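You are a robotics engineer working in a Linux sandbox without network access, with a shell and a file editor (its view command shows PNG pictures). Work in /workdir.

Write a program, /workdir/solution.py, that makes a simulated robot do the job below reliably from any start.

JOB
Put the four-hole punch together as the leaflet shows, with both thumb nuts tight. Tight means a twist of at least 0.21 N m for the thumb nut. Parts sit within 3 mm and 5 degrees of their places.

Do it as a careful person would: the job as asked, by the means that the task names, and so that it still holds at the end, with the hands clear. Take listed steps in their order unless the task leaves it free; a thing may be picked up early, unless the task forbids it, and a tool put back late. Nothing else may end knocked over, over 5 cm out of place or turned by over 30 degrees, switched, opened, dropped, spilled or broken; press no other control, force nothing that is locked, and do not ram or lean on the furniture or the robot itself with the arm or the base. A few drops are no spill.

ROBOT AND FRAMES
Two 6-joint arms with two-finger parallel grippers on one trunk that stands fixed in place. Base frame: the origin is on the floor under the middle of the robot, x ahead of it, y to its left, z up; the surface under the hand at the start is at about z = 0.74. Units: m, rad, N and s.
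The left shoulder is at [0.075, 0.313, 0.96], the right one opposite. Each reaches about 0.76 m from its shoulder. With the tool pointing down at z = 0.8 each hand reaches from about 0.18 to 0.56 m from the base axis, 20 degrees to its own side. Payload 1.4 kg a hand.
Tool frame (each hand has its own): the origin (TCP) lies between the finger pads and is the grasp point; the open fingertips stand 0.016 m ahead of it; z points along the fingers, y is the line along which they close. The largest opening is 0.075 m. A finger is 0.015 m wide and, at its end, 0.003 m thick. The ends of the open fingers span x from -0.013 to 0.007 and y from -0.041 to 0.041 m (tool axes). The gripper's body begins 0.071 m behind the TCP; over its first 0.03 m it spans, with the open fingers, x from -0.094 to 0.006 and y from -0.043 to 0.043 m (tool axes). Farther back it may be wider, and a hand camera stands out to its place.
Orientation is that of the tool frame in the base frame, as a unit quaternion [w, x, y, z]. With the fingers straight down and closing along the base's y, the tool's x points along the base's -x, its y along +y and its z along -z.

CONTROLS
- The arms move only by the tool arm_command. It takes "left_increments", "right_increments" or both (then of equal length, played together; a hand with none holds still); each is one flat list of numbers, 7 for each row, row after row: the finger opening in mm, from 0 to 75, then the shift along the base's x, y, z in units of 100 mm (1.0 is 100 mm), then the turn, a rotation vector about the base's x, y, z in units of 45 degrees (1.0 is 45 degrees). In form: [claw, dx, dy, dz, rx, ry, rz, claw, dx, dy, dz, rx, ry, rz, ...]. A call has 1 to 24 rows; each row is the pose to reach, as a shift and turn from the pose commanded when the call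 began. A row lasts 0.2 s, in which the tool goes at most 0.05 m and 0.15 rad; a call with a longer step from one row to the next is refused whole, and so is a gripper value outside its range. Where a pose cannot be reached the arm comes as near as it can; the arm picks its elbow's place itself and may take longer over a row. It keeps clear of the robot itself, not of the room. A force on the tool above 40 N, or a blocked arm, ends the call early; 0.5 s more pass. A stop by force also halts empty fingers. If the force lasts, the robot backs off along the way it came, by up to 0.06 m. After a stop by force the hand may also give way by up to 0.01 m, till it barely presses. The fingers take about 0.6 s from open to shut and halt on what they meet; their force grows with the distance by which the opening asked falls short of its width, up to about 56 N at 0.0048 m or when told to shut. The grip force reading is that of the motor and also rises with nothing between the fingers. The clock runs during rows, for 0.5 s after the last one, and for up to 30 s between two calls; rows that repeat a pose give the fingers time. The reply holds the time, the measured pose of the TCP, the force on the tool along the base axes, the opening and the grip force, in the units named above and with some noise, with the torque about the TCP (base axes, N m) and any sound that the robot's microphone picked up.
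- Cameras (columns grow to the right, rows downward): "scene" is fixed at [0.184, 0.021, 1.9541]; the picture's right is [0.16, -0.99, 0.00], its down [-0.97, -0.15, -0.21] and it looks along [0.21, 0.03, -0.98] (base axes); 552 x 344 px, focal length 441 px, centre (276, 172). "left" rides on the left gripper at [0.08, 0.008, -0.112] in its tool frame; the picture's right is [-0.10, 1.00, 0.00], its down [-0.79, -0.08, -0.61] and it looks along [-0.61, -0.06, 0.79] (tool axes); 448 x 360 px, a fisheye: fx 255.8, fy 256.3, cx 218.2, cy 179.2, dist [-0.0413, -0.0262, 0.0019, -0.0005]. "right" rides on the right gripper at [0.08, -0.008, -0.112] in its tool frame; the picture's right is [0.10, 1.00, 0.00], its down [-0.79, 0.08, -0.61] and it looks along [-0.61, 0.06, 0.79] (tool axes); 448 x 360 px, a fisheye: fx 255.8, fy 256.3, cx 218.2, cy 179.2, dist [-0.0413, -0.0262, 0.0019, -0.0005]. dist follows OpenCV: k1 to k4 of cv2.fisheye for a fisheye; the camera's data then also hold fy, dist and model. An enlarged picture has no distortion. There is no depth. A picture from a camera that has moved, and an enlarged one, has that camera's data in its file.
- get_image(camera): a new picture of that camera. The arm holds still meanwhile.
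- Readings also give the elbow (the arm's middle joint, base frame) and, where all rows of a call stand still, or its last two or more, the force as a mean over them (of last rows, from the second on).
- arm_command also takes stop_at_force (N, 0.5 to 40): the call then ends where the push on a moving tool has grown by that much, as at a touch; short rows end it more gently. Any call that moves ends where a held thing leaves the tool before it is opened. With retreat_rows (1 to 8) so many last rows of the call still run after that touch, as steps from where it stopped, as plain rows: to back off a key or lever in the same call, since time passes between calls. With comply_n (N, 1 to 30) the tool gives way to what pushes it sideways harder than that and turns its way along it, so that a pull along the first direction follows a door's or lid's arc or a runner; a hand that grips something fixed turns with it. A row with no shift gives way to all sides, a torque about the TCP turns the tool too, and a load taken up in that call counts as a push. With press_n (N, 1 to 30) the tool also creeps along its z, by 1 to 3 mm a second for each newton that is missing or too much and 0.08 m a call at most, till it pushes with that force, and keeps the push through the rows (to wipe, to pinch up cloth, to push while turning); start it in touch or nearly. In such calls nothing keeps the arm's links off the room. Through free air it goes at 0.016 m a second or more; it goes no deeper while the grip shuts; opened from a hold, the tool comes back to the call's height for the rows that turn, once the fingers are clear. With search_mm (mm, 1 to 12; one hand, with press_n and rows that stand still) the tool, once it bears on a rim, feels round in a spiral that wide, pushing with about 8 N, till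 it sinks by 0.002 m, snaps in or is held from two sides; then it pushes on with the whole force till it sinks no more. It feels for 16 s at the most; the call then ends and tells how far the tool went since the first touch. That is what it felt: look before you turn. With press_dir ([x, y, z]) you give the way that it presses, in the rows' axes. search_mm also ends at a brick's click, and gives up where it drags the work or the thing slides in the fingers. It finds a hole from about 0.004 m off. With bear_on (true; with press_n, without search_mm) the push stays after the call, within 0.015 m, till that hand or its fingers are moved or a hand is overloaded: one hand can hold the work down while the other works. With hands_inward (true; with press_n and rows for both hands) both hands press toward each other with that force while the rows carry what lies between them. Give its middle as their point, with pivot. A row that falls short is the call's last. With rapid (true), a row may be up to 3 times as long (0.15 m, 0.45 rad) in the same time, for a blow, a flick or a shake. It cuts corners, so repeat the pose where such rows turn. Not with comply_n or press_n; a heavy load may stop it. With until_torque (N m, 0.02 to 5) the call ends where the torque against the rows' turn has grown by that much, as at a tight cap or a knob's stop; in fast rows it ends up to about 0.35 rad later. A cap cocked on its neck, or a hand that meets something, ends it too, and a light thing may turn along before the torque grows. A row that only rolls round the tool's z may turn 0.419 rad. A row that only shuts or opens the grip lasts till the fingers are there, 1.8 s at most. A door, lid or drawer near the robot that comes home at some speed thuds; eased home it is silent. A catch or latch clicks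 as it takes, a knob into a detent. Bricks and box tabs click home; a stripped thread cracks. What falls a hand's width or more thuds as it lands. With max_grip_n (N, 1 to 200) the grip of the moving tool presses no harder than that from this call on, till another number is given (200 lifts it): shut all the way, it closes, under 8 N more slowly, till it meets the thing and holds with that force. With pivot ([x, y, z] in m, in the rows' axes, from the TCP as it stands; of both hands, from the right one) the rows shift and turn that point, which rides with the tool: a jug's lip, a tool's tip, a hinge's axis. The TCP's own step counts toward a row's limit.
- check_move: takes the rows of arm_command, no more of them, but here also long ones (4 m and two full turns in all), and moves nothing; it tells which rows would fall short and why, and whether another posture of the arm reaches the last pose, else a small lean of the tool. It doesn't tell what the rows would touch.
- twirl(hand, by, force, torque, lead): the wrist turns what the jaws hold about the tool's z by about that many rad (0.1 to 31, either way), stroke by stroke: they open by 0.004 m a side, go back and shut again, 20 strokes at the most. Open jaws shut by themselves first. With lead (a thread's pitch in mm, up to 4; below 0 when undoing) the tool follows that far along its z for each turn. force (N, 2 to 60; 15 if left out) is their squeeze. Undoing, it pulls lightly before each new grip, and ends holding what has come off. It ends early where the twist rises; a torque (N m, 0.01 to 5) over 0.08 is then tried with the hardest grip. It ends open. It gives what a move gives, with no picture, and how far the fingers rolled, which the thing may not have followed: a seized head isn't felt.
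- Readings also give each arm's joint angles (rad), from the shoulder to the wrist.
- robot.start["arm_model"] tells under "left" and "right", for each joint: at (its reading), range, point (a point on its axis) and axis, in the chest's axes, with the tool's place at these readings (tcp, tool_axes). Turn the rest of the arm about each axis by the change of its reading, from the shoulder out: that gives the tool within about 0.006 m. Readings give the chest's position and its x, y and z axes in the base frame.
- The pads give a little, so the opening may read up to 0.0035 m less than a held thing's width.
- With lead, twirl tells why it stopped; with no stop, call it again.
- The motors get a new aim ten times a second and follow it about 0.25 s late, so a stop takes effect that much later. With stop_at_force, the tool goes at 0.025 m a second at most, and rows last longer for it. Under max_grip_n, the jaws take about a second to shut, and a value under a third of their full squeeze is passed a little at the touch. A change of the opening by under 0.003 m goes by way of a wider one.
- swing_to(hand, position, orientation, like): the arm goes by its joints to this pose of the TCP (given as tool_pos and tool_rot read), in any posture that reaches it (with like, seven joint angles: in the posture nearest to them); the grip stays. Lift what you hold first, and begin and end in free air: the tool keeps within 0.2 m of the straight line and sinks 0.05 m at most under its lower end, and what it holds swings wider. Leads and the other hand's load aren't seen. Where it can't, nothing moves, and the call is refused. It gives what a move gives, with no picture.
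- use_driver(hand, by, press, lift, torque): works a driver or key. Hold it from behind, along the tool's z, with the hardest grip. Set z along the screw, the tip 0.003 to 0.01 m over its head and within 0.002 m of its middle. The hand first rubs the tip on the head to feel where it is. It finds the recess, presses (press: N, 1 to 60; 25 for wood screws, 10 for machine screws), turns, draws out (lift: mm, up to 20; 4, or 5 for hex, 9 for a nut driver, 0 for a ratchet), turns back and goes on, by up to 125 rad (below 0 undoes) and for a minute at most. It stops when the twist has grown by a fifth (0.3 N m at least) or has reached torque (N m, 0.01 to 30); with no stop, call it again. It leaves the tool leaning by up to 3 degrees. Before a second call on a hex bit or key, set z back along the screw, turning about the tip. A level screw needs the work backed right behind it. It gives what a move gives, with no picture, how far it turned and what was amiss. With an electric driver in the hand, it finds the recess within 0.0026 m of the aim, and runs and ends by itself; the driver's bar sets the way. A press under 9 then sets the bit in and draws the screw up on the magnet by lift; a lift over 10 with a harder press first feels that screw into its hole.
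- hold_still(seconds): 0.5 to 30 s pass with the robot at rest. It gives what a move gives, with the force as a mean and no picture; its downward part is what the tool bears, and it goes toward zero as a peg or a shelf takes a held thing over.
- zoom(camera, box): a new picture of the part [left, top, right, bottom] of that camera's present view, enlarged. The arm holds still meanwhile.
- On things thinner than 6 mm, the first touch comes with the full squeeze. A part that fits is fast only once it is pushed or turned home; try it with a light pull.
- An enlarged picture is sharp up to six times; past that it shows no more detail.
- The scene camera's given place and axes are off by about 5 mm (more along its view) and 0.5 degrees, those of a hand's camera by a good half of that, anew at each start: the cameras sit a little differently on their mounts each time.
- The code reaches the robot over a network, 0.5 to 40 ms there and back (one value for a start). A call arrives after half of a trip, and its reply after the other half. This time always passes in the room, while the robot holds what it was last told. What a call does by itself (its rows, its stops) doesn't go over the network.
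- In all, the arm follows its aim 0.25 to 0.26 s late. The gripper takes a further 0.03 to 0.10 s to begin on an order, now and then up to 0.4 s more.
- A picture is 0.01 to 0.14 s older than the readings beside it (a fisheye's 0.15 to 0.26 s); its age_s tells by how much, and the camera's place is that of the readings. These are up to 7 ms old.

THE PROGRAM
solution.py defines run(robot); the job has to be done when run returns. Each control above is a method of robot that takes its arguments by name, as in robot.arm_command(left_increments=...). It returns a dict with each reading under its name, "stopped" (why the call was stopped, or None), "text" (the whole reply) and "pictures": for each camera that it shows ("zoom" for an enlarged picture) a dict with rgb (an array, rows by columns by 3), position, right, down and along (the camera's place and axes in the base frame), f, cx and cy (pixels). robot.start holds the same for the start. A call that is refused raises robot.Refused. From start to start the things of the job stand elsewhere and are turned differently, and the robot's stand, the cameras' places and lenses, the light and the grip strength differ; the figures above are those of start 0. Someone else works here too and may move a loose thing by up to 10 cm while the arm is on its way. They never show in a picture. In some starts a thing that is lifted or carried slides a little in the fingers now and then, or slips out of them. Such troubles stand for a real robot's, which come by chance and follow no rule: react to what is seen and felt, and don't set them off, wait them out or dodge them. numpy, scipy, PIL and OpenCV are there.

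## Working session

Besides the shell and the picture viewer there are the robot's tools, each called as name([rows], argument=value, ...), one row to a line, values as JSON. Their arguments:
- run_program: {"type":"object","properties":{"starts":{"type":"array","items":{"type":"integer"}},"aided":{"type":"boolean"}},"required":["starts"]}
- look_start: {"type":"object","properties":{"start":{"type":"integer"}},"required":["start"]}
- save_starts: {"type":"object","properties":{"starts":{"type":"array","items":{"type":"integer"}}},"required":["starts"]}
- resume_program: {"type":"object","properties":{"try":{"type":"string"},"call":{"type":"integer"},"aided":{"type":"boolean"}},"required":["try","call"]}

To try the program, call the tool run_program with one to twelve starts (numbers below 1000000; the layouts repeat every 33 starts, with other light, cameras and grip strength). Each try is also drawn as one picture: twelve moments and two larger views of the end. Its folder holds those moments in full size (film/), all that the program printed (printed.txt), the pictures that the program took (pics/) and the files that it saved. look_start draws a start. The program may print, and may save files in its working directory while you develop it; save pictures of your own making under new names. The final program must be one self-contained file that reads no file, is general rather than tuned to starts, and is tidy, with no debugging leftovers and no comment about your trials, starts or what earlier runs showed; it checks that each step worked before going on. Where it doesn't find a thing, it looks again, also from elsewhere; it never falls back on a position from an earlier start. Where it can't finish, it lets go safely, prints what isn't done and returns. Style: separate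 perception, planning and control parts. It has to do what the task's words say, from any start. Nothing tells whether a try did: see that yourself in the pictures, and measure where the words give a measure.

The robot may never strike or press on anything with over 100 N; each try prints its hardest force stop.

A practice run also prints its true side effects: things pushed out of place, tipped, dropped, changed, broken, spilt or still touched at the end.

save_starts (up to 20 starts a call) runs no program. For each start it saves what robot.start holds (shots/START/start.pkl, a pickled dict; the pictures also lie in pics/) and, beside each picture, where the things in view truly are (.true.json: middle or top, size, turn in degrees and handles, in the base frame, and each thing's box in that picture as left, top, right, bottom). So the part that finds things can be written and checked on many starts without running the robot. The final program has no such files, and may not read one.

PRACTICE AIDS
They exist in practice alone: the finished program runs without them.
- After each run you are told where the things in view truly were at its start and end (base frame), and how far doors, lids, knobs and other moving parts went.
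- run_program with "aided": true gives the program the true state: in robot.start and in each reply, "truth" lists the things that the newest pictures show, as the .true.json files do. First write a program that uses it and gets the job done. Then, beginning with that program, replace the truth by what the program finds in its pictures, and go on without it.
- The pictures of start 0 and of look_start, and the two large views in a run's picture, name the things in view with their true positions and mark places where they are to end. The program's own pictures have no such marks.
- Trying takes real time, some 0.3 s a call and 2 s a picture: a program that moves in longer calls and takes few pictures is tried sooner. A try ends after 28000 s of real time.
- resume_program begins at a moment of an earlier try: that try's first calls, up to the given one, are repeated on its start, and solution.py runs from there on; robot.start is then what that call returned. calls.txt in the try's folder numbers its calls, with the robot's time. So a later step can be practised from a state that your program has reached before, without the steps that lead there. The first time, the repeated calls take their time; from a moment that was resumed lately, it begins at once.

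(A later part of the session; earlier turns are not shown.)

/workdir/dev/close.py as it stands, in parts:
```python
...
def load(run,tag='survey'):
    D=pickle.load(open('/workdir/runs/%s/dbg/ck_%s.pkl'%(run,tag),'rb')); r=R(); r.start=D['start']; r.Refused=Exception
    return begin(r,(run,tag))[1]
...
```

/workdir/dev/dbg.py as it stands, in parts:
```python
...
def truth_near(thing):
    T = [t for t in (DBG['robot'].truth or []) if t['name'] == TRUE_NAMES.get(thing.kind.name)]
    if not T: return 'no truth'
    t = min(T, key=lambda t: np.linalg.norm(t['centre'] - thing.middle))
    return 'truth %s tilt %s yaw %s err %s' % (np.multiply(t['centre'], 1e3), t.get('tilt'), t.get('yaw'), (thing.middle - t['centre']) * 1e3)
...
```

```bash
cd /workdir && cat dev/close.py | head -30; python3 - <<'E'
import pickle,cv2,numpy as np
ims=[]
for f,box in (('030_start7/dbg/ref0068',(120,80,340,300)),('030_start9/dbg/ref0065',(130,80,350,300)),('030_start5/dbg/ref0077',(130,150,350,370))):
    D=pickle.load(open(f'runs/{f}.pkl','rb')); im=D['shots'][0][3][0]['rgb']; print(im.shape)
    c=im[box[1]:box[3],box[0]:box[2]].astype(float)/255; ims.append(cv2.resize((c**0.5*255).astype(np.uint8),None,fx=2.2,fy=2.2,interpolation=cv2.INTER_CUBIC))
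cv2.imwrite('/tmp/w/a.png',np.hstack(ims)[:,:,::-1])
E
```

```text
import sys; sys.path.insert(0,'/workdir/dev'); import lib
from sol import *
class R: pass
def load(run,tag='survey'):
    D=pickle.load(open('/workdir/runs/%s/dbg/ck_%s.pkl'%(run,tag),'rb')); r=R(); r.start=D['start']; r.Refused=Exception
    return begin(r,(run,tag))[1]
if __name__=='__main__':
    s=int(sys.argv[1]); run='021_start%d'%s; scene=load(run); C=pickle.load(open('/workdir/runs/%s/dbg/close.pkl'%run,'rb'))
    for side,i,post,op,pics,truth,tool in C:
        arm=[a for a in scene.arms if a.side==side][0]; t=scene.things[i]; DBG['robot'].truth=truth
        if not t.kind.small: continue
        V=Shot(arm.model,post,op,pics).views(); I=Inspection(V,scene.besides(t))
        b=carry(t.place,[0,0,t.shape.cylinders[-1,2:4].mean()])
        g=I.identify(b,[t.kind])
        n=show('c',V,[g.thing] if g else [],'%s p%.0f'%(t.kind.name,np.degrees(np.arccos(-tool[2,2]))))
        print(s,n,t.kind.name,'tilt %.0f'%np.degrees(t.tilt),' | '.join('t%.0f %.0f c%.2f e%.2f' % (np.degrees(g.thing.tilt), g.evidence, g.colour, g.edges) for g in I.ranking[:3]), (g.thing.middle-t.middle)*1e3 if g else None)
(448, 448, 3)
(448, 448, 3)
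(448, 448, 3)
```

View /tmp/w/a.png

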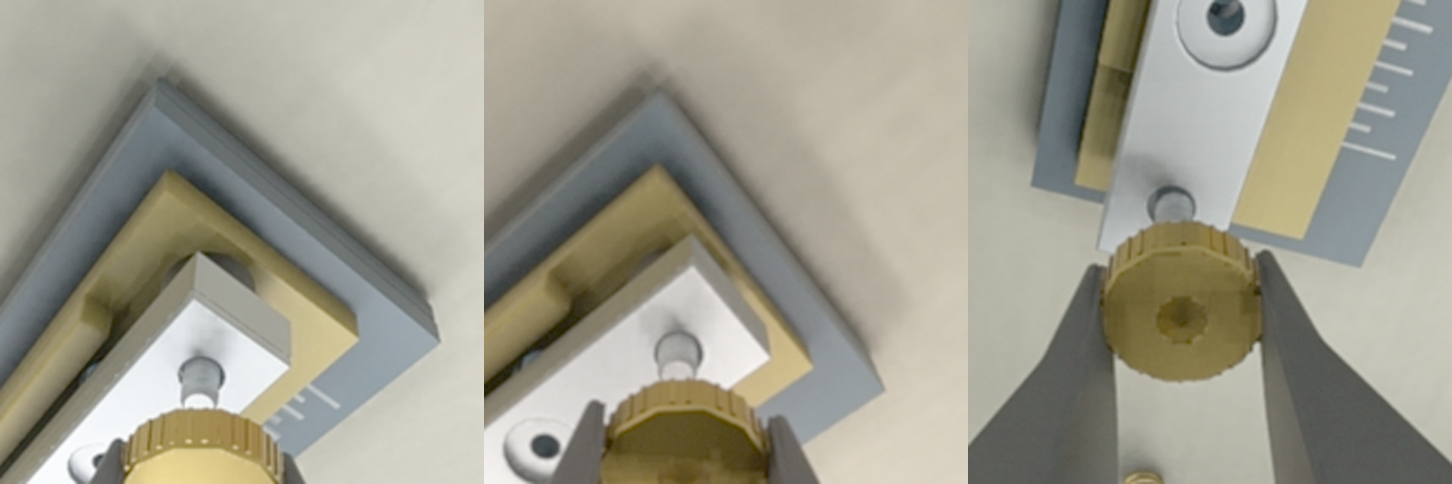

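```bash
cd /workdir && python3 - <<'E'
import json,glob,pickle
seen=set()
for f in sorted(glob.glob('runs/030_start*/dbg/[dhpr]*.pkl')):
    D=pickle.load(open(f,'rb'))
    for t in D.get('truth') or []:
        k=(t['name'],tuple(t['foot_top_z']))
        if t['name'] in('guide bar','press bar','thumb nut') and k not in seen and t['tilt']<1 and (t['foot_top_z'][0] in(0.74,) or .775<t['foot_top_z'][0]<.83): seen.add(k); print({a:t[a] for a in t if a!='box'})
E
cat dev/shapefit.py | head -60
```

```text
{'name': 'guide bar', 'centre': [0.441, -0.391, 0.748], 'size': [0.344, 0.026, 0.016], 'yaw': 0.0, 'tilt': 0, 'foot_top_z': [0.74, 0.756]}
import sys; sys.path.insert(0,'/workdir/dev'); import lib, close
from sol import *
from scipy.optimize import minimize
name=sys.argv[1]
MK={'die':(lambda p:Shape((),[(0,0,0,p[0],p[1]),(0,0,p[0],17,9)],[(0,0,17,p[2])],bevels=[(p[3],0),(p[4],p[5])]),[7,5,3.15,.8,.6,.6]),
'collar':(lambda p:Shape((),[(0,0,0,p[0],11)],[(0,0,p[0],p[1])],bevels=p[2]),[12,4.8,.4]),
'pin':(lambda p:Shape((),[(0,0,0,p[0],p[1]),(0,0,p[0],49,8)],bevels=[(p[2],0),(p[3],p[4])]),[37,3,1,.4,1.3]),
'thumb_nut':(lambda p:Shape((),[(0,0,0,p[0],8),(0,0,p[0],13,14)],[(0,0,13,p[1])],bevels=[(0,0),(0,p[2])]),[4,4,.6]),
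'spring':(lambda p:Shape((),[(0,0,0,p[0],7.5)],[(0,0,p[0]-.5,p[2])],bevels=p[1]),[26,.4,5.8])}[name]
data=[]
for s in (0,2,16,18):
    run='021_start%d'%s; scene=close.load(run)
    for side,i,post,op,pics,truth,tool in pickle.load(open('/workdir/runs/%s/dbg/close.pkl'%run,'rb')):
        arm=[a for a in scene.arms if a.side==side][0]; t=scene.things[i]
        if t.kind.name!=name.replace('_',' ') or t.tilt>.1: continue
        V=Shot(arm.model,post,op,pics).views(); I=Inspection(V,scene.besides(t))
        g=I.with_axis(t.kind,UP,carry(t.place,[0,0,t.shape.cylinders[-1,2:4].mean()]))
        if g: g=I.polish(g,.01)
        if g and g.edges>.45: data.append((V,g.thing.place,t.place,s))
SP=[.01]*3+[.01]*3
def cost(p,verbose=False):
    sh=MK[0](np.abs(p)); tot=[]
    for k,(V,P,P0,s) in enumerate(data):
        f=refine(V,sh,P,SP,1*MM); tr=Trace.of(V[0],sh,f.place); size=V[0].pixel_size(P[:3,3])
        o,st=V[0].nearest_edges(tr.pixels,tr.normals,4); ok=st>V[0].faint
        tot.append(np.average(np.where(ok,np.minimum(np.abs(o)*size/MM,.4),.4),weights=tr.lengths))
        if verbose: data[k]=(V,f.place,P0,s)
    return np.mean(tot)
p=np.array(MK[1],float); print(name,len(data),'start %.4f'%cost(p,True),'%.4f'%cost(p,True))
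for step in (.3,.15,.15):
    for i in range(len(p)):
        c=[cost(p+d*step*np.eye(len(p))[i]) for d in (-2,-1,0,1,2)]; p[i]+=(np.argmin(c)-2)*step
    print(np.round(p,2).tolist(),'%.4f'%cost(p,True))
print(' height',np.array([P[2,3]-TABLE for V,P,P0,s in data])*1e3); print(' start ',np.array([s for V,P,P0,s in data])*1.)
for V,P,P0,s in data[:4]: show('f',V,[Thing(Kind('x',MK[0](np.abs(p)),()),P)])
```

```bash
cd /workdir/runs && awk '$3>=645 && $3<=701' 030_start0/log.txt | grep -v "joints allow" | cut -c1-170 | sed 's/no truth//' | head -34;  awk '$3>=484 && $3<=538' 030_start16/log.txt | grep -E "gap|pushed|done" | cut -c1-190 ; awk '$3>=198 && $3<=230' 030_start12/log.txt | grep -E "gap|pushed|done|settled" | cut -c1-190; ls 030_start0/dbg/*done.jpg | sed -n 8,13p;  ls 030_start16/dbg/*done.jpg | sed -n 5,7p;  ls 030_start12/dbg/*done.jpg | sed -n 5,7p
```

```text
  889   71  645 PICK guide bar right [ 469.  -181.6  748. ] tilt 0 cost 4.7 pitch 30 final
  895   71  649  bar 0.98 1004 [ 1.4 -5.5 -1.4  2.3  1.3 -2.9]
  895   71  649  bar 0.98 1006 [-1.9  4.2  1.  -0.4  0.7  1.1]
  895   71  649  delta [-0.5 -1.4 -0.3  1.8  2.  -1.8] 
  902   71  652  closed 0.0259 56.3 miss [-3.   3.3 -1.6  1.5  0.3  0.8]
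  904   71  654  held [ 0.3 -0.  12.5] [-0.1  2.7 -0.5  0.2  0.  -0.3] 0.96 
  912   71  656 balance [-1.5 -2.  -8.1 -1.8  4.1  0.3] weight [3.4 5.3 3.4]
  912   71  657  ref 0.61 1050 [-0.6 -0.6  1.  -1.2  0.4 -0.5] sd [4.9 4.8 3.  0.5 4.8 1.8]
  914   71  659  held [ 0.5  0.  12.2] [-0.2 -0.9 -2.1 -0.2  0.1  0.3] 0.89 
  914   71  660  ref 0.70 437 [ 3.8 -0.4  0.2 -1.  -0.1 -1.8] sd [3.9 5.  1.8 0.2 1.5 0.4]
  919   72  661   settled [-0.9 -4.2 -1.4 -0.3 -1.4 33.9]
  920   72  663  held [ 0.3  0.1 12.6] [-1.2 -5.  -1.1 -0.1  0.   0.1] 0.91 
  920   72  663   gap [25.8 20.1] [ -9.2 -18.1   0.8   1.6  -2.1  22.9] [-0.2, 0.5, -2.2]
  932   72  667  held [ 0.2  0.1 12.7] [-1.1  0.5 -0.3  0.1  0.  -0. ] 0.89 
  932   72  667   gap [18.9 19.3] [-3.   1.1 -1.6  2.2 -2.9 19.1] [-0.8, -0.9, -3.3]
  936   72  669  held [ 0.3  0.1 12.6] [-1.  35.6 -0.4  0.4 -0.  -0.6] 0.88 
  936   72  669   gap [ 8.5 18.4] [-4.1 31.3 -4.   2.3 -2.8 13.4] [0.5, 0.1, 2.6]
  942   72  673  ref 0.76 545 [ 0.7 -0.2  2.5 -2.1 -0.5 -1.2] sd [3.8 5.  1.9 0.1 2.8 0.4]
  942   72  673  done 0.32 [ 42.9   1.5 -22.3   2.5   0.    3.1] [ 9.9 -3.7] 
  945   72  676  ref 0.91 288 [-0.3  0.1 -5.1  2.9  0.3 -0.1] sd [5.  5.  1.8 0.1 2.9 1.9]
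  945   72  676  done 0.97 [-36.2   9.3   2.    1.4   3.8  14.3] [ 8.6 20. ] 
  953   72  678   pushed [18.1 -9.1  8.7 -2.4  1.7  2.7] [0.8, -0.4, 14.9]
  960   73  681  ref 0.98 255 [-2.  -0.6  0.8 -0.2 -2.9 -1.9] sd [4.8 5.  1.8 0.1 2.5 1.5]
  960   73  681  done 0.98 [-34.3  16.    2.4   1.2   6.7  16.7] [11.3 22.1] 
  967   73  683   pushed [ 22.1  -7.2   4.4  -1.2   0.5 -10.2] [-1.3, -0.4, 10.6]
  974   73  686  ref 0.95 281 [-0.3 -0.1 -0.6  0.2 -0.9 -0.2] sd [4.8 5.  1.8 0.1 2.5 1.5]
  974   73  686  done 0.92 [27.  -5.   6.   0.7  4.8  9.2] [13.5  5. ] 
  979   73  688   pushed [ 6.9 -5.9  1.8 -0.8 -0.   0.3] [-1.6, -1.7, 9.5]
  983   73  691  ref 0.93 285 [-0.8 -0.2 -3.4  1.5 -1.9 -0.6] sd [4.8 5.  1.8 0.1 2.4 1.5]
  983   74  691  done 0.86 [29.8 -3.6  5.6  1.2  2.9  8.9] [13.6  4.2] 
  987   74  693   pushed [ 5.6 -4.6  3.8 -0.2 -1.   1.1] [1.1, 2.1, 10.7]
  992   74  696  ref 0.93 283 [ 0.3  0.1 -0.2 -0.2 -0.1  0.3] sd [4.8 5.  1.8 0.1 2.4 1.4]
  992   74  696  done 0.91 [27.8 -2.   5.5  1.1  6.   9.1] [13.5  4.7] 
  992   74  696 SETBACK the guide bar isn't down on its seat
  708   67  484  done 0.89 [ 2.4  2.3  0.  -0.3 -0.2  0. ] [0. 0.] truth [ 414. -236.  759.] tilt 0 yaw -93.0 err [0.5 5.9 0.9]
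  746   68  503   gap [47.3 48.6] [ 4.7 -4.  -3.8  0.5  1.3 48. ] [0.1, -0.1, 1.4]
  759   68  507   gap [42.5 34.8] [12.2 24.3 -7.5 -2.1  0.1 38.7] [-4.3, -0.5, -2.0]
  764   68  509   gap [17. 19.] [ 1.  -6.1 -3.4 -2.4 -0.3 18. ] [-4.5, -0.8, -1.2]
  768   68  511   gap [ 7.6 11.5] [ -0.9 -12.4  -2.7  -1.1   0.1   9.6] [3.7, 0.5, 1.1]
  770   68  513   gap [ 7.4 11.1] [ -4.1 -11.6  -3.9  -0.9  -0.3   9.3] [3.7, 0.3, 2.8]
  775   68  517  done 0.98 [ -2.  -47.1   2.7   0.2  -0.4   8.2] [15.6  0.8] truth [ 376. -222.  776.] tilt 3 yaw 170.0 err [0.1 6.5 1.2]
  782   69  519   pushed [ 2.  -0.4 -7.1 -0.   0.5 -7.3] [-0.8, 0.6, 11.0]
  787   69  522  done 0.98 [ -6.4 -50.1  -4.1   0.8  -0.5   8.7] [16.7  0.8] truth [ 376. -222.  776.] tilt 3 yaw 169.0 err [0.2 5.3 1.5]
  794   69  524   pushed [ 1.7  3.9 -5.6 -1.4  0.8 -7.7] [-0.9, 1.2, 11.8]
  800   69  527  done 0.98 [  0.7 -48.3  -3.4   0.2  -0.2   8.3] [15.8  0.9] truth [ 376. -222.  776.] tilt 3 yaw 169.0 err [0.1 5.4 0.9]
  806   69  529   pushed [ 0.2 -4.4 -5.3 -0.2  0.1 -6.8] [-1.8, 0.6, 12.9]
  812   69  532  done 0.98 [ -1.5 -50.3  -3.8   1.6  -0.6   8.4] [16.3  0.6] truth [ 376. -222.  776.] tilt 3 yaw 169.0 err [0.3 5.6 1.2]
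  818   69  534   pushed [ 1.9 -3.3 -2.6 -0.2  0.6 -7.3] [-1.9, 0.4, 10.9]
  824   70  537  done 0.98 [ -7.2 -52.3  -3.    2.1  -0.9   8.9] [17.2  0.6] truth [ 376. -222.  776.] tilt 3 yaw 170.0 err [0.1 5.2 1.4]
  256   38  198  done 0.80 [-0.6  2.7  0.   0.6 -0.8  0. ] [0. 0.] truth [ 466. -122.  759.] tilt 0 yaw -42.0 err [-1.9 -0.3  1.5]
  285   39  213   settled [-3.   0.   3.6 -2.7  0.6 55.4]
  287   39  215   gap [38.3 38.9] [ 0.6 -1.9 -3.1 -1.3 -0.8 38.6] [0.7, 0.0, -0.9]
  292   39  217   gap [25.  37.7] [  1.4 -40.2  -2.7  -0.8  -0.7  31.4] [-2.0, 2.0, 2.2]
  296   40  221  done 0.95 [-95.4 -35.2   3.7   1.4   1.6  24.8] [ 9.6 39.4] truth [463.  -1. 791.] tilt 5 yaw -92.0 err [-1.2  1.6  2. ]
  296   40  222  done 0.96 [-95.8 -35.9   4.8   1.4   1.9  24.8] [ 9.6 39.4] truth [463.  -1. 791.] tilt 5 yaw -92.0 err [-1.2  1.7  2. ]
  296   40  223  done 0.97 [-97.3 -35.2   5.1   1.4   2.5  24.9] [ 9.4 39.7] truth [463.  -1. 791.] tilt 5 yaw -92.0 err [-1.2  1.7  1.9]
  296   40  224  done 0.97 [-97.4 -36.    5.    1.4   2.6  25. ] [ 9.5 39.8] truth [463.  -1. 791.] tilt 5 yaw -92.0 err [-1.2  1.7  1.9]
  296   41  225  done 0.97 [-97.8 -36.    5.2   1.4   2.7  24.9] [ 9.4 39.8] truth [463.  -1. 791.] tilt 5 yaw -92.0 err [-1.2  1.7  1.9]
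030_start0/dbg/0092_done.jpg
030_start0/dbg/0094_done.jpg
030_start0/dbg/0096_done.jpg
030_start0/dbg/0098_done.jpg
030_start0/dbg/0100_done.jpg
030_start0/dbg/0102_done.jpg
030_start16/dbg/0071_done.jpg
030_start16/dbg/0073_done.jpg
030_start16/dbg/0075_done.jpg
030_start12/dbg/0032_done.jpg
030_start12/dbg/0034_done.jpg
030_start12/dbg/0036_done.jpg
```

```bash
cd /workdir/runs && awk '$3>=270 && $3<=392' 030_start11/log.txt | grep -v "joints allow" | cut -c1-200 | sed 's/no truth//' | grep -E "ref|gap|done|bar |spot|settled|closed|balance|held.*truth" | awk 'NR<9 || !/ held /' | head -50; ls 030_start11/dbg/*.jpg | sed -n '28,70p' | xargs -n1 basename | tr '\n' ' '
```

```text
  314   43  270  ref 0.86 398 [-0.8 -1.   1.5 -0.3 -0.2  2.1] sd [1.7 2.  1.1 0.1 0.  0.3]
  314   43  270  done 0.79 [ 3.8 -2.2  0.   0.6 -0.2 -0. ] [-0. -0.] truth [480. -35. 759.] tilt 0 yaw 122.0 err [0.  1.  1.9]
  320   43  275  bar 0.89 1440 [-1.  -6.4  1.   7.5  7.4  4.1]
  320   43  275  bar 0.92 1401 [ 2.9  3.2 -3.1 -2.7 -4.2  1.2]
  328   43  278  closed 0.0575 54.0 miss [-2.5 -1.7 -1.9 -0.5 -0.5  4.9]
  330   43  280  held [-0.7  0.   6.2] [-2.6  7.2  0.7  2.1 -0.   3.4] 0.89 truth [476.  83. 777.] tilt 1 yaw 0.0 err [4.8 5.3 2.5]
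  338   43  282 balance [ -0.6  -0.1   1.2 174.5  -4.8  -0.6] weight [  2.    1.6 423.1]
  338   44  283  ref 0.70 2201 [-9.2 24.  -4.9 -0.9 -0.   0.6] sd [2.7 3.  2.2 0.3 0.1 0.3]
  345   44  286   settled [-39.3 -18.   -0.3   4.4 -12.8  56.2]
  346   44  288   gap [49.7 49.4] [-29.8   1.   -0.8   3.7 -10.5  49.3] [2.1, -0.1, 3.1]
  359   44  292   gap [48.7 49. ] [ -1.1  -1.   -9.6   9.  -12.1  48.8] [-1.7, -0.2, -0.1]
  365   44  295   settled [-40.2 -21.   -0.9   8.2 -11.   54.9]
  366   44  297   gap [49.6 49.6] [-30.    0.1  -1.5   6.9 -10.5  49.4] [1.2, 0.5, 3.7]
  379   44  301   gap [49.2 49.4] [ -0.5  -0.6  -9.7   7.5 -10.6  49.3] [0.6, 0.2, 0.0]
  385   44  304   settled [-40.8 -20.4  -1.9   3.3 -12.2  55.1]
  386   44  306   gap [49.7 49.7] [-28.8  -0.1  -3.4   2.9 -10.2  49.5] [1.3, 0.6, 4.1]
  399   45  310   gap [49.3 49.2] [  4.3   0.4  -3.5   3.9 -13.1  49.3] [2.5, 1.0, 0.1]
  405   45  313   settled [-41.1 -19.9  -3.5   3.2 -12.6  56.5]
  407   45  315   gap [50.1 50.1] [-31.3   0.3  -2.2   2.7 -11.3  49.9] [0.3, 1.1, 3.2]
  419   45  319   gap [49.8 49.7] [-0.4  0.2 -6.8  2.5 -9.4 49.8] [1.6, 0.7, -0.8]
  425   45  322   settled [-43.  -19.8   1.3   8.1 -11.9  54.9]
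  427   45  324   gap [50.  49.9] [-34.4   0.2   0.8   7.2 -10.8  49.7] [0.4, 0.4, 3.6]
  440   45  328   gap [37.  44.1] [-32.2 -22.3  -6.7  24.6 -32.1  40.4] [3.9, 1.8, -2.9]
  445   46  330   gap [16.6 21.3] [-42.1 -14.8  -3.6  30.1 -43.5  18.7] [0.6, 0.8, -2.6]
  450   46  332   gap [1.8 3.7] [-26.1  -6.   -2.   32.  -49.4   2.5] [1.3, 1.1, -0.2]
  455   46  336  ref 0.77 998 [ 0.4  0.6  4.7 -3.2 -0.6 -0.3] sd [4.8 4.3 2.  0.2 2.8 1.6]
  455   46  336  done 0.35 [  8.8 -17.4   5.5  -0.7   2.3  10.8] [12.   9.4] truth [ 407. -188.  760.] tilt 23 yaw -88.0 err [63.8 34.6 16.4]
  458   46  339  ref 0.39 1066 [ 0.9  0.  -1.1  3.5  0.2 -0.6] sd [4.7 4.9 2.6 0.5 2.  1.6]
  458   46  339  done 0.38 [  5.8 -28.1   1.4  -0.3  -0.9   5.4] [6.  4.4] truth [ 407. -188.  760.] tilt 23 yaw -88.0 err [64.2 31.4 11. ]
  491   50  391 spot paper bed 0.70 [ 418. -194.] -90
  491   52  391 bar fits ['0.45', '0.60', '0.57'] [ 415.7 -188.8  754.1]
0029_ref.jpg 0030_ref.jpg 0031_done.jpg 0032_pre.jpg 0033_held.jpg 0034_ref.jpg 0035_held.jpg 0036_held.jpg 0037_held.jpg 0038_held.jpg 0039_held.jpg 0040_held.jpg 0041_held.jpg 0042_held.jpg 0043_held.jpg 0044_held.jpg 0045_held.jpg 0046_held.jpg 0047_held.jpg 0048_held.jpg 0049_held.jpg 0050_held.jpg 0051_held.jpg 0052_ref.jpg 0053_done.jpg 0054_ref.jpg 0055_done.jpg 0057_bar.jpg 0059_bar.jpg 0061_bar.jpg 0063_bar.jpg 0065_bar.jpg 0067_bar.jpg 0069_bar.jpg 0071_bar.jpg 0073_bar.jpg 0075_bar.jpg 
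```

```bash
cd /workdir; ls; wc -l src/*.py dev/*.py; cat src/a_geometry.py src/b_shapes.py
```

```text
build.py
dev
exp
pics
runs
shots
solution.py
src
start0
   190 src/a_geometry.py
   280 src/b_shapes.py
   307 src/c_vision.py
   154 src/d_calib.py
   477 src/e_scene.py
    64 src/e_vclose.py
   315 src/f_plan.py
   225 src/g_arm.py
   139 src/h_scene.py
   414 src/i_handling.py
    97 src/j_nuts.py
   109 src/y_job.py
    16 src/z_run.py
    73 dev/boot.py
    47 dev/boot2.py
    59 dev/cal1.py
    49 dev/cal2.py
    57 dev/cal3.py
    52 dev/cal4.py
    13 dev/cal5.py
    11 dev/calv.py
    16 dev/close.py
    70 dev/dbg.py
     4 dev/ed.py
    16 dev/err1.py
    30 dev/err2.py
    24 dev/err3.py
    47 dev/fake.py
    48 dev/feelsim.py
    17 dev/fing.py
    75 dev/fit0.py
    23 dev/gam.py
    32 dev/kin.py
    10 dev/lib.py
    33 dev/meas.py
    14 dev/meas2.py
    19 dev/miss.py
    20 dev/mos.py
    43 dev/pfit.py
    22 dev/plan.py
    20 dev/plot.py
    10 dev/refs.py
    35 dev/shapefit.py
    15 dev/sheet.py
    24 dev/small.py
    17 dev/snd.py
    51 dev/surv.py
    16 dev/trunk.py
     7 dev/truth.py
    30 dev/vis0.py
  3936 total
"""Assemble the four-hole punch as its leaflet shows.

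The program has five parts: geometry (poses, the arms' kinematics and the shapes
of all things), perception, planning, control, and the job itself.  Poses are
4 x 4 matrices in the base frame; lengths are in metres.
"""
import copy
import itertools
from dataclasses import dataclass, replace
from functools import cache, cached_property

import cv2
import numpy as np
from scipy import ndimage
from scipy.spatial.transform import Rotation

# =============================================================================
# Geometry
# =============================================================================

MM = 1e-3
TABLE = 0.74
UP = np.array([0.0, 0.0, 1.0])
FINGERS_DOWN = np.diag([-1.0, 1.0, -1.0])


def turn(vector):
    """Rotation matrices of rotation vectors."""
    vector = np.asarray(vector, float)
    matrices = Rotation.from_rotvec(vector.reshape(-1, 3)).as_matrix()
    return matrices.reshape(vector.shape[:-1] + (3, 3))


def turn_vector(matrix):
    """Rotation vectors of rotation matrices."""
    vectors = Rotation.from_matrix(matrix[..., :3, :3].reshape(-1, 3, 3)).as_rotvec()
    return vectors.reshape(matrix.shape[:-2] + (3,))


def about(axis, angle):
    """Rotation matrices about the x (0), y (1) or z (2) axis."""
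    angle = np.asarray(angle, float)
    i, j = (axis + 1) % 3, (axis + 2) % 3
    matrix = np.zeros(angle.shape + (3, 3))
    matrix[..., axis, axis] = 1
    matrix[..., i, i] = matrix[..., j, j] = np.cos(angle)
    matrix[..., j, i] = np.sin(angle)
    matrix[..., i, j] = -np.sin(angle)
    return matrix


def pose(rotation=np.eye(3), position=(0, 0, 0)):
    rotation, position = np.asarray(rotation), np.asarray(position)
    matrix = np.zeros(np.broadcast_shapes(rotation.shape[:-2], position.shape[:-1]) + (4, 4))
    matrix[..., :3, :3], matrix[..., :3, 3], matrix[..., 3, 3] = rotation, position, 1
    return matrix


def shift(vector):
    return pose(position=vector)


def rotate(rotation, vector):
    return (rotation[..., :3, :3] @ np.asarray(vector, float)[..., None])[..., 0]


def inverse(matrix):
    back = np.swapaxes(matrix[..., :3, :3], -1, -2)
    return pose(back, -rotate(back, matrix[..., :3, 3]))


def carry(matrix, points):
    """Points given in the frame of a pose, in the frame that the pose is given in."""
    return np.asarray(points) @ matrix[:3, :3].T + matrix[:3, 3]


def twisted(matrix, twist):
    """The pose turned about its own origin by twist[:3] and shifted by twist[3:]."""
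    return pose(turn(twist[..., :3]) @ matrix[..., :3, :3], matrix[..., :3, 3] + twist[..., 3:])


def twist_between(start, end):
    rotation = end[..., :3, :3] @ np.swapaxes(start[..., :3, :3], -1, -2)
    return np.concatenate([turn_vector(rotation), end[..., :3, 3] - start[..., :3, 3]], -1)


def raised(matrix, height):
    return shift(np.multiply.outer(height, UP)) @ matrix


def on_table(x, y, yaw):
    return pose(about(2, yaw), np.stack(np.broadcast_arrays(x, y, TABLE), -1))


def yaw_of(matrix):
    return np.arctan2(matrix[..., 1, 0], matrix[..., 0, 0])


def tool_rotation(yaw, pitch):
    """Fingers down and closing level; with a pitch their tips point toward the yaw."""
    return about(2, yaw) @ about(1, -np.asarray(pitch, float)) @ FINGERS_DOWN


def unit(vector):
    return vector / (np.linalg.norm(vector, axis=-1, keepdims=True) + 1e-12)


def rotation_onto(start, end):
    """The least rotation that takes one unit vector to another."""
    axis = np.cross(start, end)
    sine = np.linalg.norm(axis, axis=-1, keepdims=True)
    axis = np.where(sine > 1e-9, unit(axis), [1.0, 0.0, 0.0])
    return turn(axis * np.arctan2(sine, np.sum(start * end, -1, keepdims=True)))


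def angle_between(a, b):
    return np.arccos(np.clip(np.sum(unit(a) * unit(b), -1), -1, 1))


def wrap(angle):
    return (angle + np.pi) % (2 * np.pi) - np.pi


def grid(*axes):
    """All combinations of the values, one in each row."""
    return np.stack(np.meshgrid(*axes, indexing="ij"), -1).reshape(-1, len(axes))


class Kinematics:
    """Closed-form kinematics of one arm.

    A posture is (azimuth, shoulder, elbow, wrist pitch, wrist swing, roll), the
    same for both arms, with the elbow at zero when it is straight.
    """

    JOINTS = [0, 1, 3, 4, 5, 6]

    def __init__(self, model, chest):
        at, limits, points, axes = (np.array(model[key], float)[self.JOINTS]
                                    for key in ("at", "range", "point", "axis"))
        tool_axes = np.array(model["tool_axes"], float).T
        outward = unit(np.cross(axes[1], UP))
        links = np.diff(points, axis=0) @ np.array([outward, UP]).T
        self.shoulder = np.r_[points[0, :2], points[1, 2]] + chest
        self.offset = links[0, 0]
        self.upper, self.fore = np.linalg.norm(links[1:3], axis=1)
        self.bend = at[1] + at[2] - np.arctan2(*links[2])
        pitch = at[1:4].sum()
        self.drop = links[3] @ [np.sin(pitch), np.cos(pitch)]
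        wrist = points[3] + self.drop * (np.sin(pitch) * outward + np.cos(pitch) * UP)
        self.tool = tool_axes.T @ (np.array(model["tcp"]) - wrist)
        self.signs = np.sign([axes[0, 2], 1, 1, 1, axes[4] @ outward, -axes[5] @ tool_axes[:, 2]])
        self.zeros = np.array([0, 0, self.bend, 0, np.pi / 2, 0])
        self.low, self.high = np.sort((limits.T - self.zeros) * self.signs, axis=0)

    def readings(self, posture):
        """The seven joint angles as the robot counts them."""
        return np.insert(posture * self.signs + self.zeros, 2, 0.0)

    def forward(self, posture):
        azimuth, lean, elbow, wrist, swing, roll = np.moveaxis(posture, -1, 0)
        pitch = lean + elbow + self.bend + wrist
        links = ((self.upper, lean), (self.fore, lean + elbow), (self.drop, pitch))
        out = self.offset + sum(length * np.sin(angle) for length, angle in links)
        up = sum(length * np.cos(angle) for length, angle in links)
        rotation = (about(2, azimuth) @ about(1, pitch - np.pi) @ about(0, swing)
                    @ about(2, roll) @ FINGERS_DOWN)
        centre = self.shoulder + np.stack([out * np.cos(azimuth), out * np.sin(azimuth), up], -1)
        return pose(rotation, centre + rotation @ self.tool)

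    def jacobian(self, posture):
        """The tool's turn and shift for each radian of each joint, one joint in each row."""
        posture = posture[..., None, :]
        return twist_between(self.forward(posture), self.forward(posture + 1e-5 * np.eye(6))) / 1e-5

    def backward(self, tool):
        """The posture for a tool pose; beyond reach its elbow is straight."""
        x, y, z = np.moveaxis(tool[..., :3, 3] - tool[..., :3, :3] @ self.tool - self.shoulder, -1, 0)
        azimuth = np.arctan2(y, x)
        hand = about(2, -azimuth) @ tool[..., :3, :3] @ FINGERS_DOWN
        pitch = np.pi + np.arctan2(hand[..., 0, 2], hand[..., 2, 2])
        swing = np.arcsin(np.clip(-hand[..., 1, 2], -1, 1))
        roll = np.arctan2(hand[..., 1, 0], hand[..., 1, 1])
        out = np.hypot(x, y) - self.offset - self.drop * np.sin(pitch)
        up = z - self.drop * np.cos(pitch)
        cosine = (out ** 2 + up ** 2 - self.upper ** 2 - self.fore ** 2) / (2 * self.upper * self.fore)
        elbow = np.arccos(np.clip(cosine, -1, 1))
        lean = np.arctan2(out, up) - np.arctan2(self.fore * np.sin(elbow),
                                                self.upper + self.fore * np.cos(elbow))
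        return np.stack([azimuth, lean, elbow, pitch - lean - elbow - self.bend, swing, roll], -1)
from a_geometry import *  #DBG


class Shape:
    """A solid made of boxes and upright cylinders, with the rims of its holes and other lines.

    Boxes are (x0, x1, y0, y1, z0, z1), cylinders (x, y, z0, z1, radius), rims (x, y, z, radius),
    lines pairs of points and bevels (lower, upper) for each cylinder, all in millimetres.
    """

    def __init__(self, boxes=(), cylinders=(), rims=(), lines=(), bevels=0):
        self.boxes = np.reshape(boxes, (-1, 3, 2)) * MM
        self.cylinders = np.reshape(cylinders, (-1, 5)) * MM
        self.bevels = np.broadcast_to(bevels, (len(self.cylinders), 2)) * MM
        self.rims = np.reshape(rims, (-1, 4)) * MM
        self.lines = np.reshape(lines, (-1, 2, 3)) * MM

    def with_copies(self, other, offsets):
        """This solid together with copies of a round one at some offsets."""
        cylinders = [other.cylinders + [x, y, z, z, 0] for x, y, z in offsets]
        rims = [other.rims + [x, y, z, 0] for x, y, z in offsets]
        return Shape(self.boxes / MM, np.vstack([self.cylinders] + cylinders) / MM, np.vstack([self.rims] + rims) / MM,
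                     self.lines / MM, np.vstack([self.bevels] + [other.bevels] * len(offsets)) / MM)

    @staticmethod
    def _line(start, end):
        count = int(3 * np.sqrt(np.linalg.norm(end - start) / MM)) + 1
        points = start + np.outer((np.arange(count) + 0.5) / count, np.subtract(end, start))
        return points, np.tile(np.subtract(end, start) / count, (count, 1))

    @staticmethod
    def _circle(x, y, z, radius):
        count = int(np.clip(radius / MM * 5, 20, 48))
        angle = np.arange(count) * 2 * np.pi / count
        spoke = radius * np.c_[np.cos(angle), np.sin(angle), 0 * angle]
        return [x, y, z] + spoke, np.cross(UP, spoke) * 2 * np.pi / count

    @cached_property
    def _fixed_edges(self):
        edges = [self._circle(*rim) for rim in self.rims] + [self._line(*line) for line in self.lines]
        for (x, y, bottom, top, radius), (lower, upper) in zip(self.cylinders, self.bevels):
            circles = {(bottom, radius - lower), (bottom + lower, radius), (top - upper, radius), (top, radius - upper)}
            edges += [self._circle(x, y, *circle) for circle in circles]
        for box in self.boxes:
            for a, b in itertools.combinations(grid(*box), 2):
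                if np.count_nonzero(a != b) == 1:
                    edges.append(self._line(a, b))
        return edges

    def edges(self, eye):
        """Points on the edges seen from the eye, and the step along the edge at each."""
        edges = list(self._fixed_edges)
        for (x, y, bottom, top, radius), (lower, upper) in zip(self.cylinders, self.bevels):
            bearing = np.arctan2(eye[1] - y, eye[0] - x)
            spread = np.arccos(min(1, radius / np.hypot(eye[0] - x, eye[1] - y)))
            for angle in (bearing - spread, bearing + spread):
                side = np.array([x + radius * np.cos(angle), y + radius * np.sin(angle), 0])
                edges.append(self._line(side + (bottom + lower) * UP, side + (top - upper) * UP))
        points, steps = (np.vstack(part) for part in zip(*edges))
        seen = ~self.hides(points, eye)
        return points[seen], steps[seen]

    def hides(self, points, eye, margin=-0.15 * MM):
        """Which points lie behind the solid, grown by the margin, as seen from the eye."""
        ray = eye - points
        ray = np.where(np.abs(ray) < 1e-9, 1e-9, ray)
        hidden = np.zeros(len(points), bool)
        for box in self.boxes:
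            a, b = (box[:, 0] - margin - points) / ray, (box[:, 1] + margin - points) / ray
            enter, leave = np.minimum(a, b).max(1), np.maximum(a, b).min(1)
            hidden |= (leave > np.maximum(enter, 0)) & (enter < 1)
        square = ray[:, 0] ** 2 + ray[:, 1] ** 2
        for x, y, bottom, top, radius in self.cylinders:
            dx, dy = points[:, 0] - x, points[:, 1] - y
            middle = -(dx * ray[:, 0] + dy * ray[:, 1]) / square
            reach = middle ** 2 - (dx ** 2 + dy ** 2 - (radius + margin) ** 2) / square
            half = np.sqrt(np.maximum(reach, 0))
            a, b = (bottom - margin - points[:, 2]) / ray[:, 2], (top + margin - points[:, 2]) / ray[:, 2]
            enter = np.maximum(middle - half, np.minimum(a, b))
            leave = np.minimum(middle + half, np.maximum(a, b))
            hidden |= (reach > 0) & (leave > np.maximum(enter, 0)) & (enter < 1)
        return hidden

    @cached_property
    def pieces(self):
        """The corner points of each convex piece; tall boxes come in slices."""
        pieces = []
        for x, y, (bottom, top) in self.boxes:
            levels = np.linspace(bottom, top, 2 + int((top - bottom) / (25 * MM)))
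            pieces += [grid(x, y, pair) for pair in zip(levels, levels[1:])]
        return pieces + [np.vstack([self._circle(x, y, z, radius)[0] for z in (bottom, top)])
                         for x, y, bottom, top, radius in self.cylinders]

    @cached_property
    def corners(self):
        return np.vstack(self.pieces)

    @cached_property
    def skin(self):
        """Points all over the surface, a good centimetre apart."""
        points = []
        for box in self.boxes:
            block = grid(*[np.linspace(low, high, 2 + int((high - low) / (13 * MM))) for low, high in box])
            points.append(block[np.isclose(block[..., None], box).any((1, 2))])
        for x, y, bottom, top, radius in self.cylinders:
            points += [self._circle(x, y, z, radius)[0][::3]
                       for z in np.linspace(bottom, top, 2 + int((top - bottom) / (13 * MM)))]
        return np.vstack(points)

    @cached_property
    def bounds(self):
        return grid(*zip(self.corners.min(0), self.corners.max(0)))

    @cached_property
    def middle(self):
        return self.bounds.mean(0)

    @cached_property
    def height(self):
        return self.corners[:, 2].max()


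# What a pixel can show.
HIDDEN, BARE, BLUE, YELLOW, RED, WOOD, STEEL, BLACK = range(8)


@dataclass(frozen=True, eq=False)
class Kind:
    """A sort of thing: its shape, the materials it may show, and how it is held.

    The fingers close on the width, with their tips at the grip height above its lower face.
    """

    name: str
    shape: Shape
    materials: tuple
    count: int = 1
    width: float = 0.0
    grip: float = 0.0
    reversible: bool = False
    weight: float = 0.0

    @property
    def small(self):
        return not len(self.shape.boxes)


# The frame of a bar lies under the middle of its row of holes, with x along the row.
HOLES = (-120, -40, 40, 120)
STUDS = (-158, 158)
BASE = Kind("base", Shape([(-180, 180, -58, 32, 0, 16)], [(x, 0, 16, 65, 3.95) for x in STUDS],
                          [(x, 0, 16, 5.3) for x in HOLES]), (BLUE,), 1, 90 * MM)
BED = Kind("paper bed", Shape([(-172, 172, -36, 22, 0, 10), (-140, 140, 14.3, 22, 10, 18.5)], (),
                              [(x, 0, 10, 9.85) for x in HOLES] + [(x, 0, 10, 4.8) for x in STUDS]),
           (YELLOW, WOOD), 1, 58 * MM, 2.5 * MM, weight=2.0)
GUIDE = Kind("guide bar", Shape([(-172, 172, -13, 13, 0, 16)], (),
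                                [(x, 0, 16, 9) for x in HOLES] + [(x, 0, 13, 3.3) for x in HOLES]
                                + [(x, 0, 16, 4.8) for x in STUDS]),
             (STEEL, BLACK, BLUE), 1, 26 * MM, 3 * MM, True, weight=3.0)
HANDLE = Kind("handle bar", Shape([(-138, 138, -15.5, 15.5, 0, 20)]), (RED, WOOD), 1, 31 * MM, 3 * MM, True,
              weight=1.5)

# The frame of a small part lies in the middle of its lower face, with z along its axis.
DIE = Kind("die", Shape((), [(0, 0, 0, 7, 5), (0, 0, 7, 17, 9.1)], [(0, 0, 0, 3.15), (0, 0, 17, 3.15)],
                        bevels=[(0.8, 0), (0.6, 0.6)]), (STEEL, BLACK), 4, 18 * MM, 9 * MM)
COLLAR = Kind("collar", Shape((), [(0, 0, 0, 12, 11)], [(0, 0, 0, 5.1), (0, 0, 12, 5.1)], bevels=0.4),
              (BLACK, STEEL), 2, 22 * MM, 3 * MM, True)
NUT = Kind("thumb nut", Shape((), [(0, 0, 0, 4, 8), (0, 0, 4, 13, 14)], [(0, 0, 0, 4.2), (0, 0, 13, 4.2)],
                              bevels=[(0, 0), (0, 0.6)]), (YELLOW, WOOD, BLACK), 2, 28 * MM, 4 * MM)
SPRING = Kind("spring", Shape((), [(0, 0, 0, 26, 7.4)], bevels=0.4), (YELLOW, WOOD, BLACK), 4, 15 * MM, 11 * MM, True)
PIN = Kind("pin", Shape((), [(0, 0, 0, 37, 3), (0, 0, 37, 49, 7.9)], bevels=[(0.9, 0), (0, 1.3)]),
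           (BLACK, STEEL), 4, 16 * MM, 39 * MM)
BARS = (BASE, BED, GUIDE, HANDLE)
SMALL_PARTS = (DIE, COLLAR, NUT, SPRING, PIN)

# What else stands on the table.
SLOTS = (-50, 0, 50, 100)
PLATE = (-125, 125, -45, 45, 0, 5)
DIE_RACK = Kind("die rack", Shape([PLATE, (-75, 125, -41, -6.5, 5, 13)], [(x, 25, 5, 22, 3.5) for x in SLOTS],
                                  [(x, -24, 13, 5.3) for x in SLOTS]), (WOOD,))
PIN_RACK = Kind("pin rack", Shape([PLATE, (-75, 125, -17, 17, 5, 27)], (), [(x, 0, 27, 3.4) for x in SLOTS]),
                (WOOD,))
LEAFLET = Kind("leaflet", Shape([(0, 3, -210, 210, 0, 297)], lines=(
    [((0, -200, z), (0, 200, z)) for z in (94, 186)] + [((0, y, 94), (0, y, 280)) for y in (-100.5, 0, 100.5)]
    + [((0, -194, z), (0, -60, z)) for z in (28, 62)] + [((0, y, 28), (0, y, 62)) for y in (-194, -60)])),
    (BLUE, YELLOW, RED, WOOD, STEEL, BLACK))
LEAFLET_LEAN = pose(about(1, 0.51))
TRUNK = Kind("robot", Shape([(-200, 167, -437, 437, 56, 122)], [(60, y, 122, 280, 55) for y in (-300, 300)]),
             (BLUE, STEEL, BLACK))


@dataclass(eq=False)
class Thing:
    """Something at a place; once it is seated it belongs to the punch."""

    kind: Kind
    place: np.ndarray
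    seated: bool = False

    @property
    def shape(self):
        return self.kind.shape

    @property
    def middle(self):
        return carry(self.place, self.shape.middle)

    @property
    def bulk(self):
        """The middle of a bar, or of the thick piece of a small part."""
        return carry(self.place, self.shape.cylinders[-1, 2:4].mean() * UP) if self.kind.small else self.middle

    @property
    def bounds(self):
        return carry(self.place, self.shape.bounds)

    @property
    def corners(self):
        return carry(self.place, self.shape.corners)

    @property
    def pieces(self):
        return [carry(self.place, piece) for piece in self.shape.pieces]

    @property
    def tilt(self):
        return angle_between(self.place[:3, 2], UP)

    def hides(self, points, eye, margin=0.8 * MM):
        back = inverse(self.place)
        return self.shape.hides(carry(back, points), carry(back, eye), margin)

    def contains(self, points, margin):
        return self.hides(points, points + 1e-6, margin)

    def tops_under(self, point):
        """The heights of the flat tops that lie under or over a point."""
        local, boxes = carry(inverse(self.place), point), self.shape.boxes
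        inside = ((boxes[:, :2, 0] < local[:2]) & (local[:2] < boxes[:, :2, 1])).all(1)
        return [carry(self.place, [*local[:2], top])[2] for top in boxes[inside, 2, 1]]


class Gripper:
    """The hand's shape in the tool frame."""

    # Sections of a finger from its tip back: z, x of the far edge, x of the near edge, thickness.
    SECTIONS = np.array([(16, -7, 6, 2.8), (0, -19, 6.5, 5.5), (-10, -28, 7, 7.5), (-25, -45, 7, 14),
                         (-40, -70, 7, 21), (-50, -96, 7, 25), (-62, -96, 7, 26)]) * MM
    BODY = Shape([(-96, 7, -46, 46, -84, -60), (-92, -60, -16, 16, -115, -85), (-15, 85, -5, 5, -128, -117)],
                 [(-44, 0, -190, -85, 31)])
    CAMERA = Shape([(-14, 14, -14, 14, -24, 0)])

    @classmethod
    def finger_pieces(cls, opening):
        pieces = []
        for side in (-1, 1):
            rings = [grid([far, near], side * (opening / 2 + np.array([0, thickness])), [z])
                     for z, far, near, thickness in cls.SECTIONS]
            pieces += [np.vstack(pair) for pair in zip(rings, rings[1:])]
        return pieces

    @classmethod
    def finger_skin(cls, opening):
        points = []
        for z in np.array([16, 13, 10, 6, 2, -3, -9, -16, -24, -32, -41, -50]) * MM:
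            far, near, thickness = (np.interp(-z, -cls.SECTIONS[:, 0], cls.SECTIONS[:, i]) for i in (1, 2, 3))
            across = np.linspace(far, near, 4 + int((near - far) / (16 * MM)))
            points.append(grid(across, np.outer([-1, 1], [opening / 2, opening / 2 + thickness]).ravel(), [z]))
        return np.vstack(points)

    @classmethod
    def body_skin(cls, mount):
        return np.vstack([cls.BODY.skin, carry(mount, cls.CAMERA.skin)])

    @staticmethod
    def finger_outline(opening):
        """The edges of both fingers that stand out in the hand's camera."""
        corners = np.array([(-45, 0, -35), (-6.5, 0, 16), (5.5, 0, 16), (5.5, 2.5, 16), (6, 7, -10), (6.5, 15, -29)])
        chains = [(corners + [0, opening / MM / 2, 0]) * [1, side, 1] for side in (-1, 1)]
        return Shape(lines=[line for chain in chains for line in zip(chain, chain[1:])])
```

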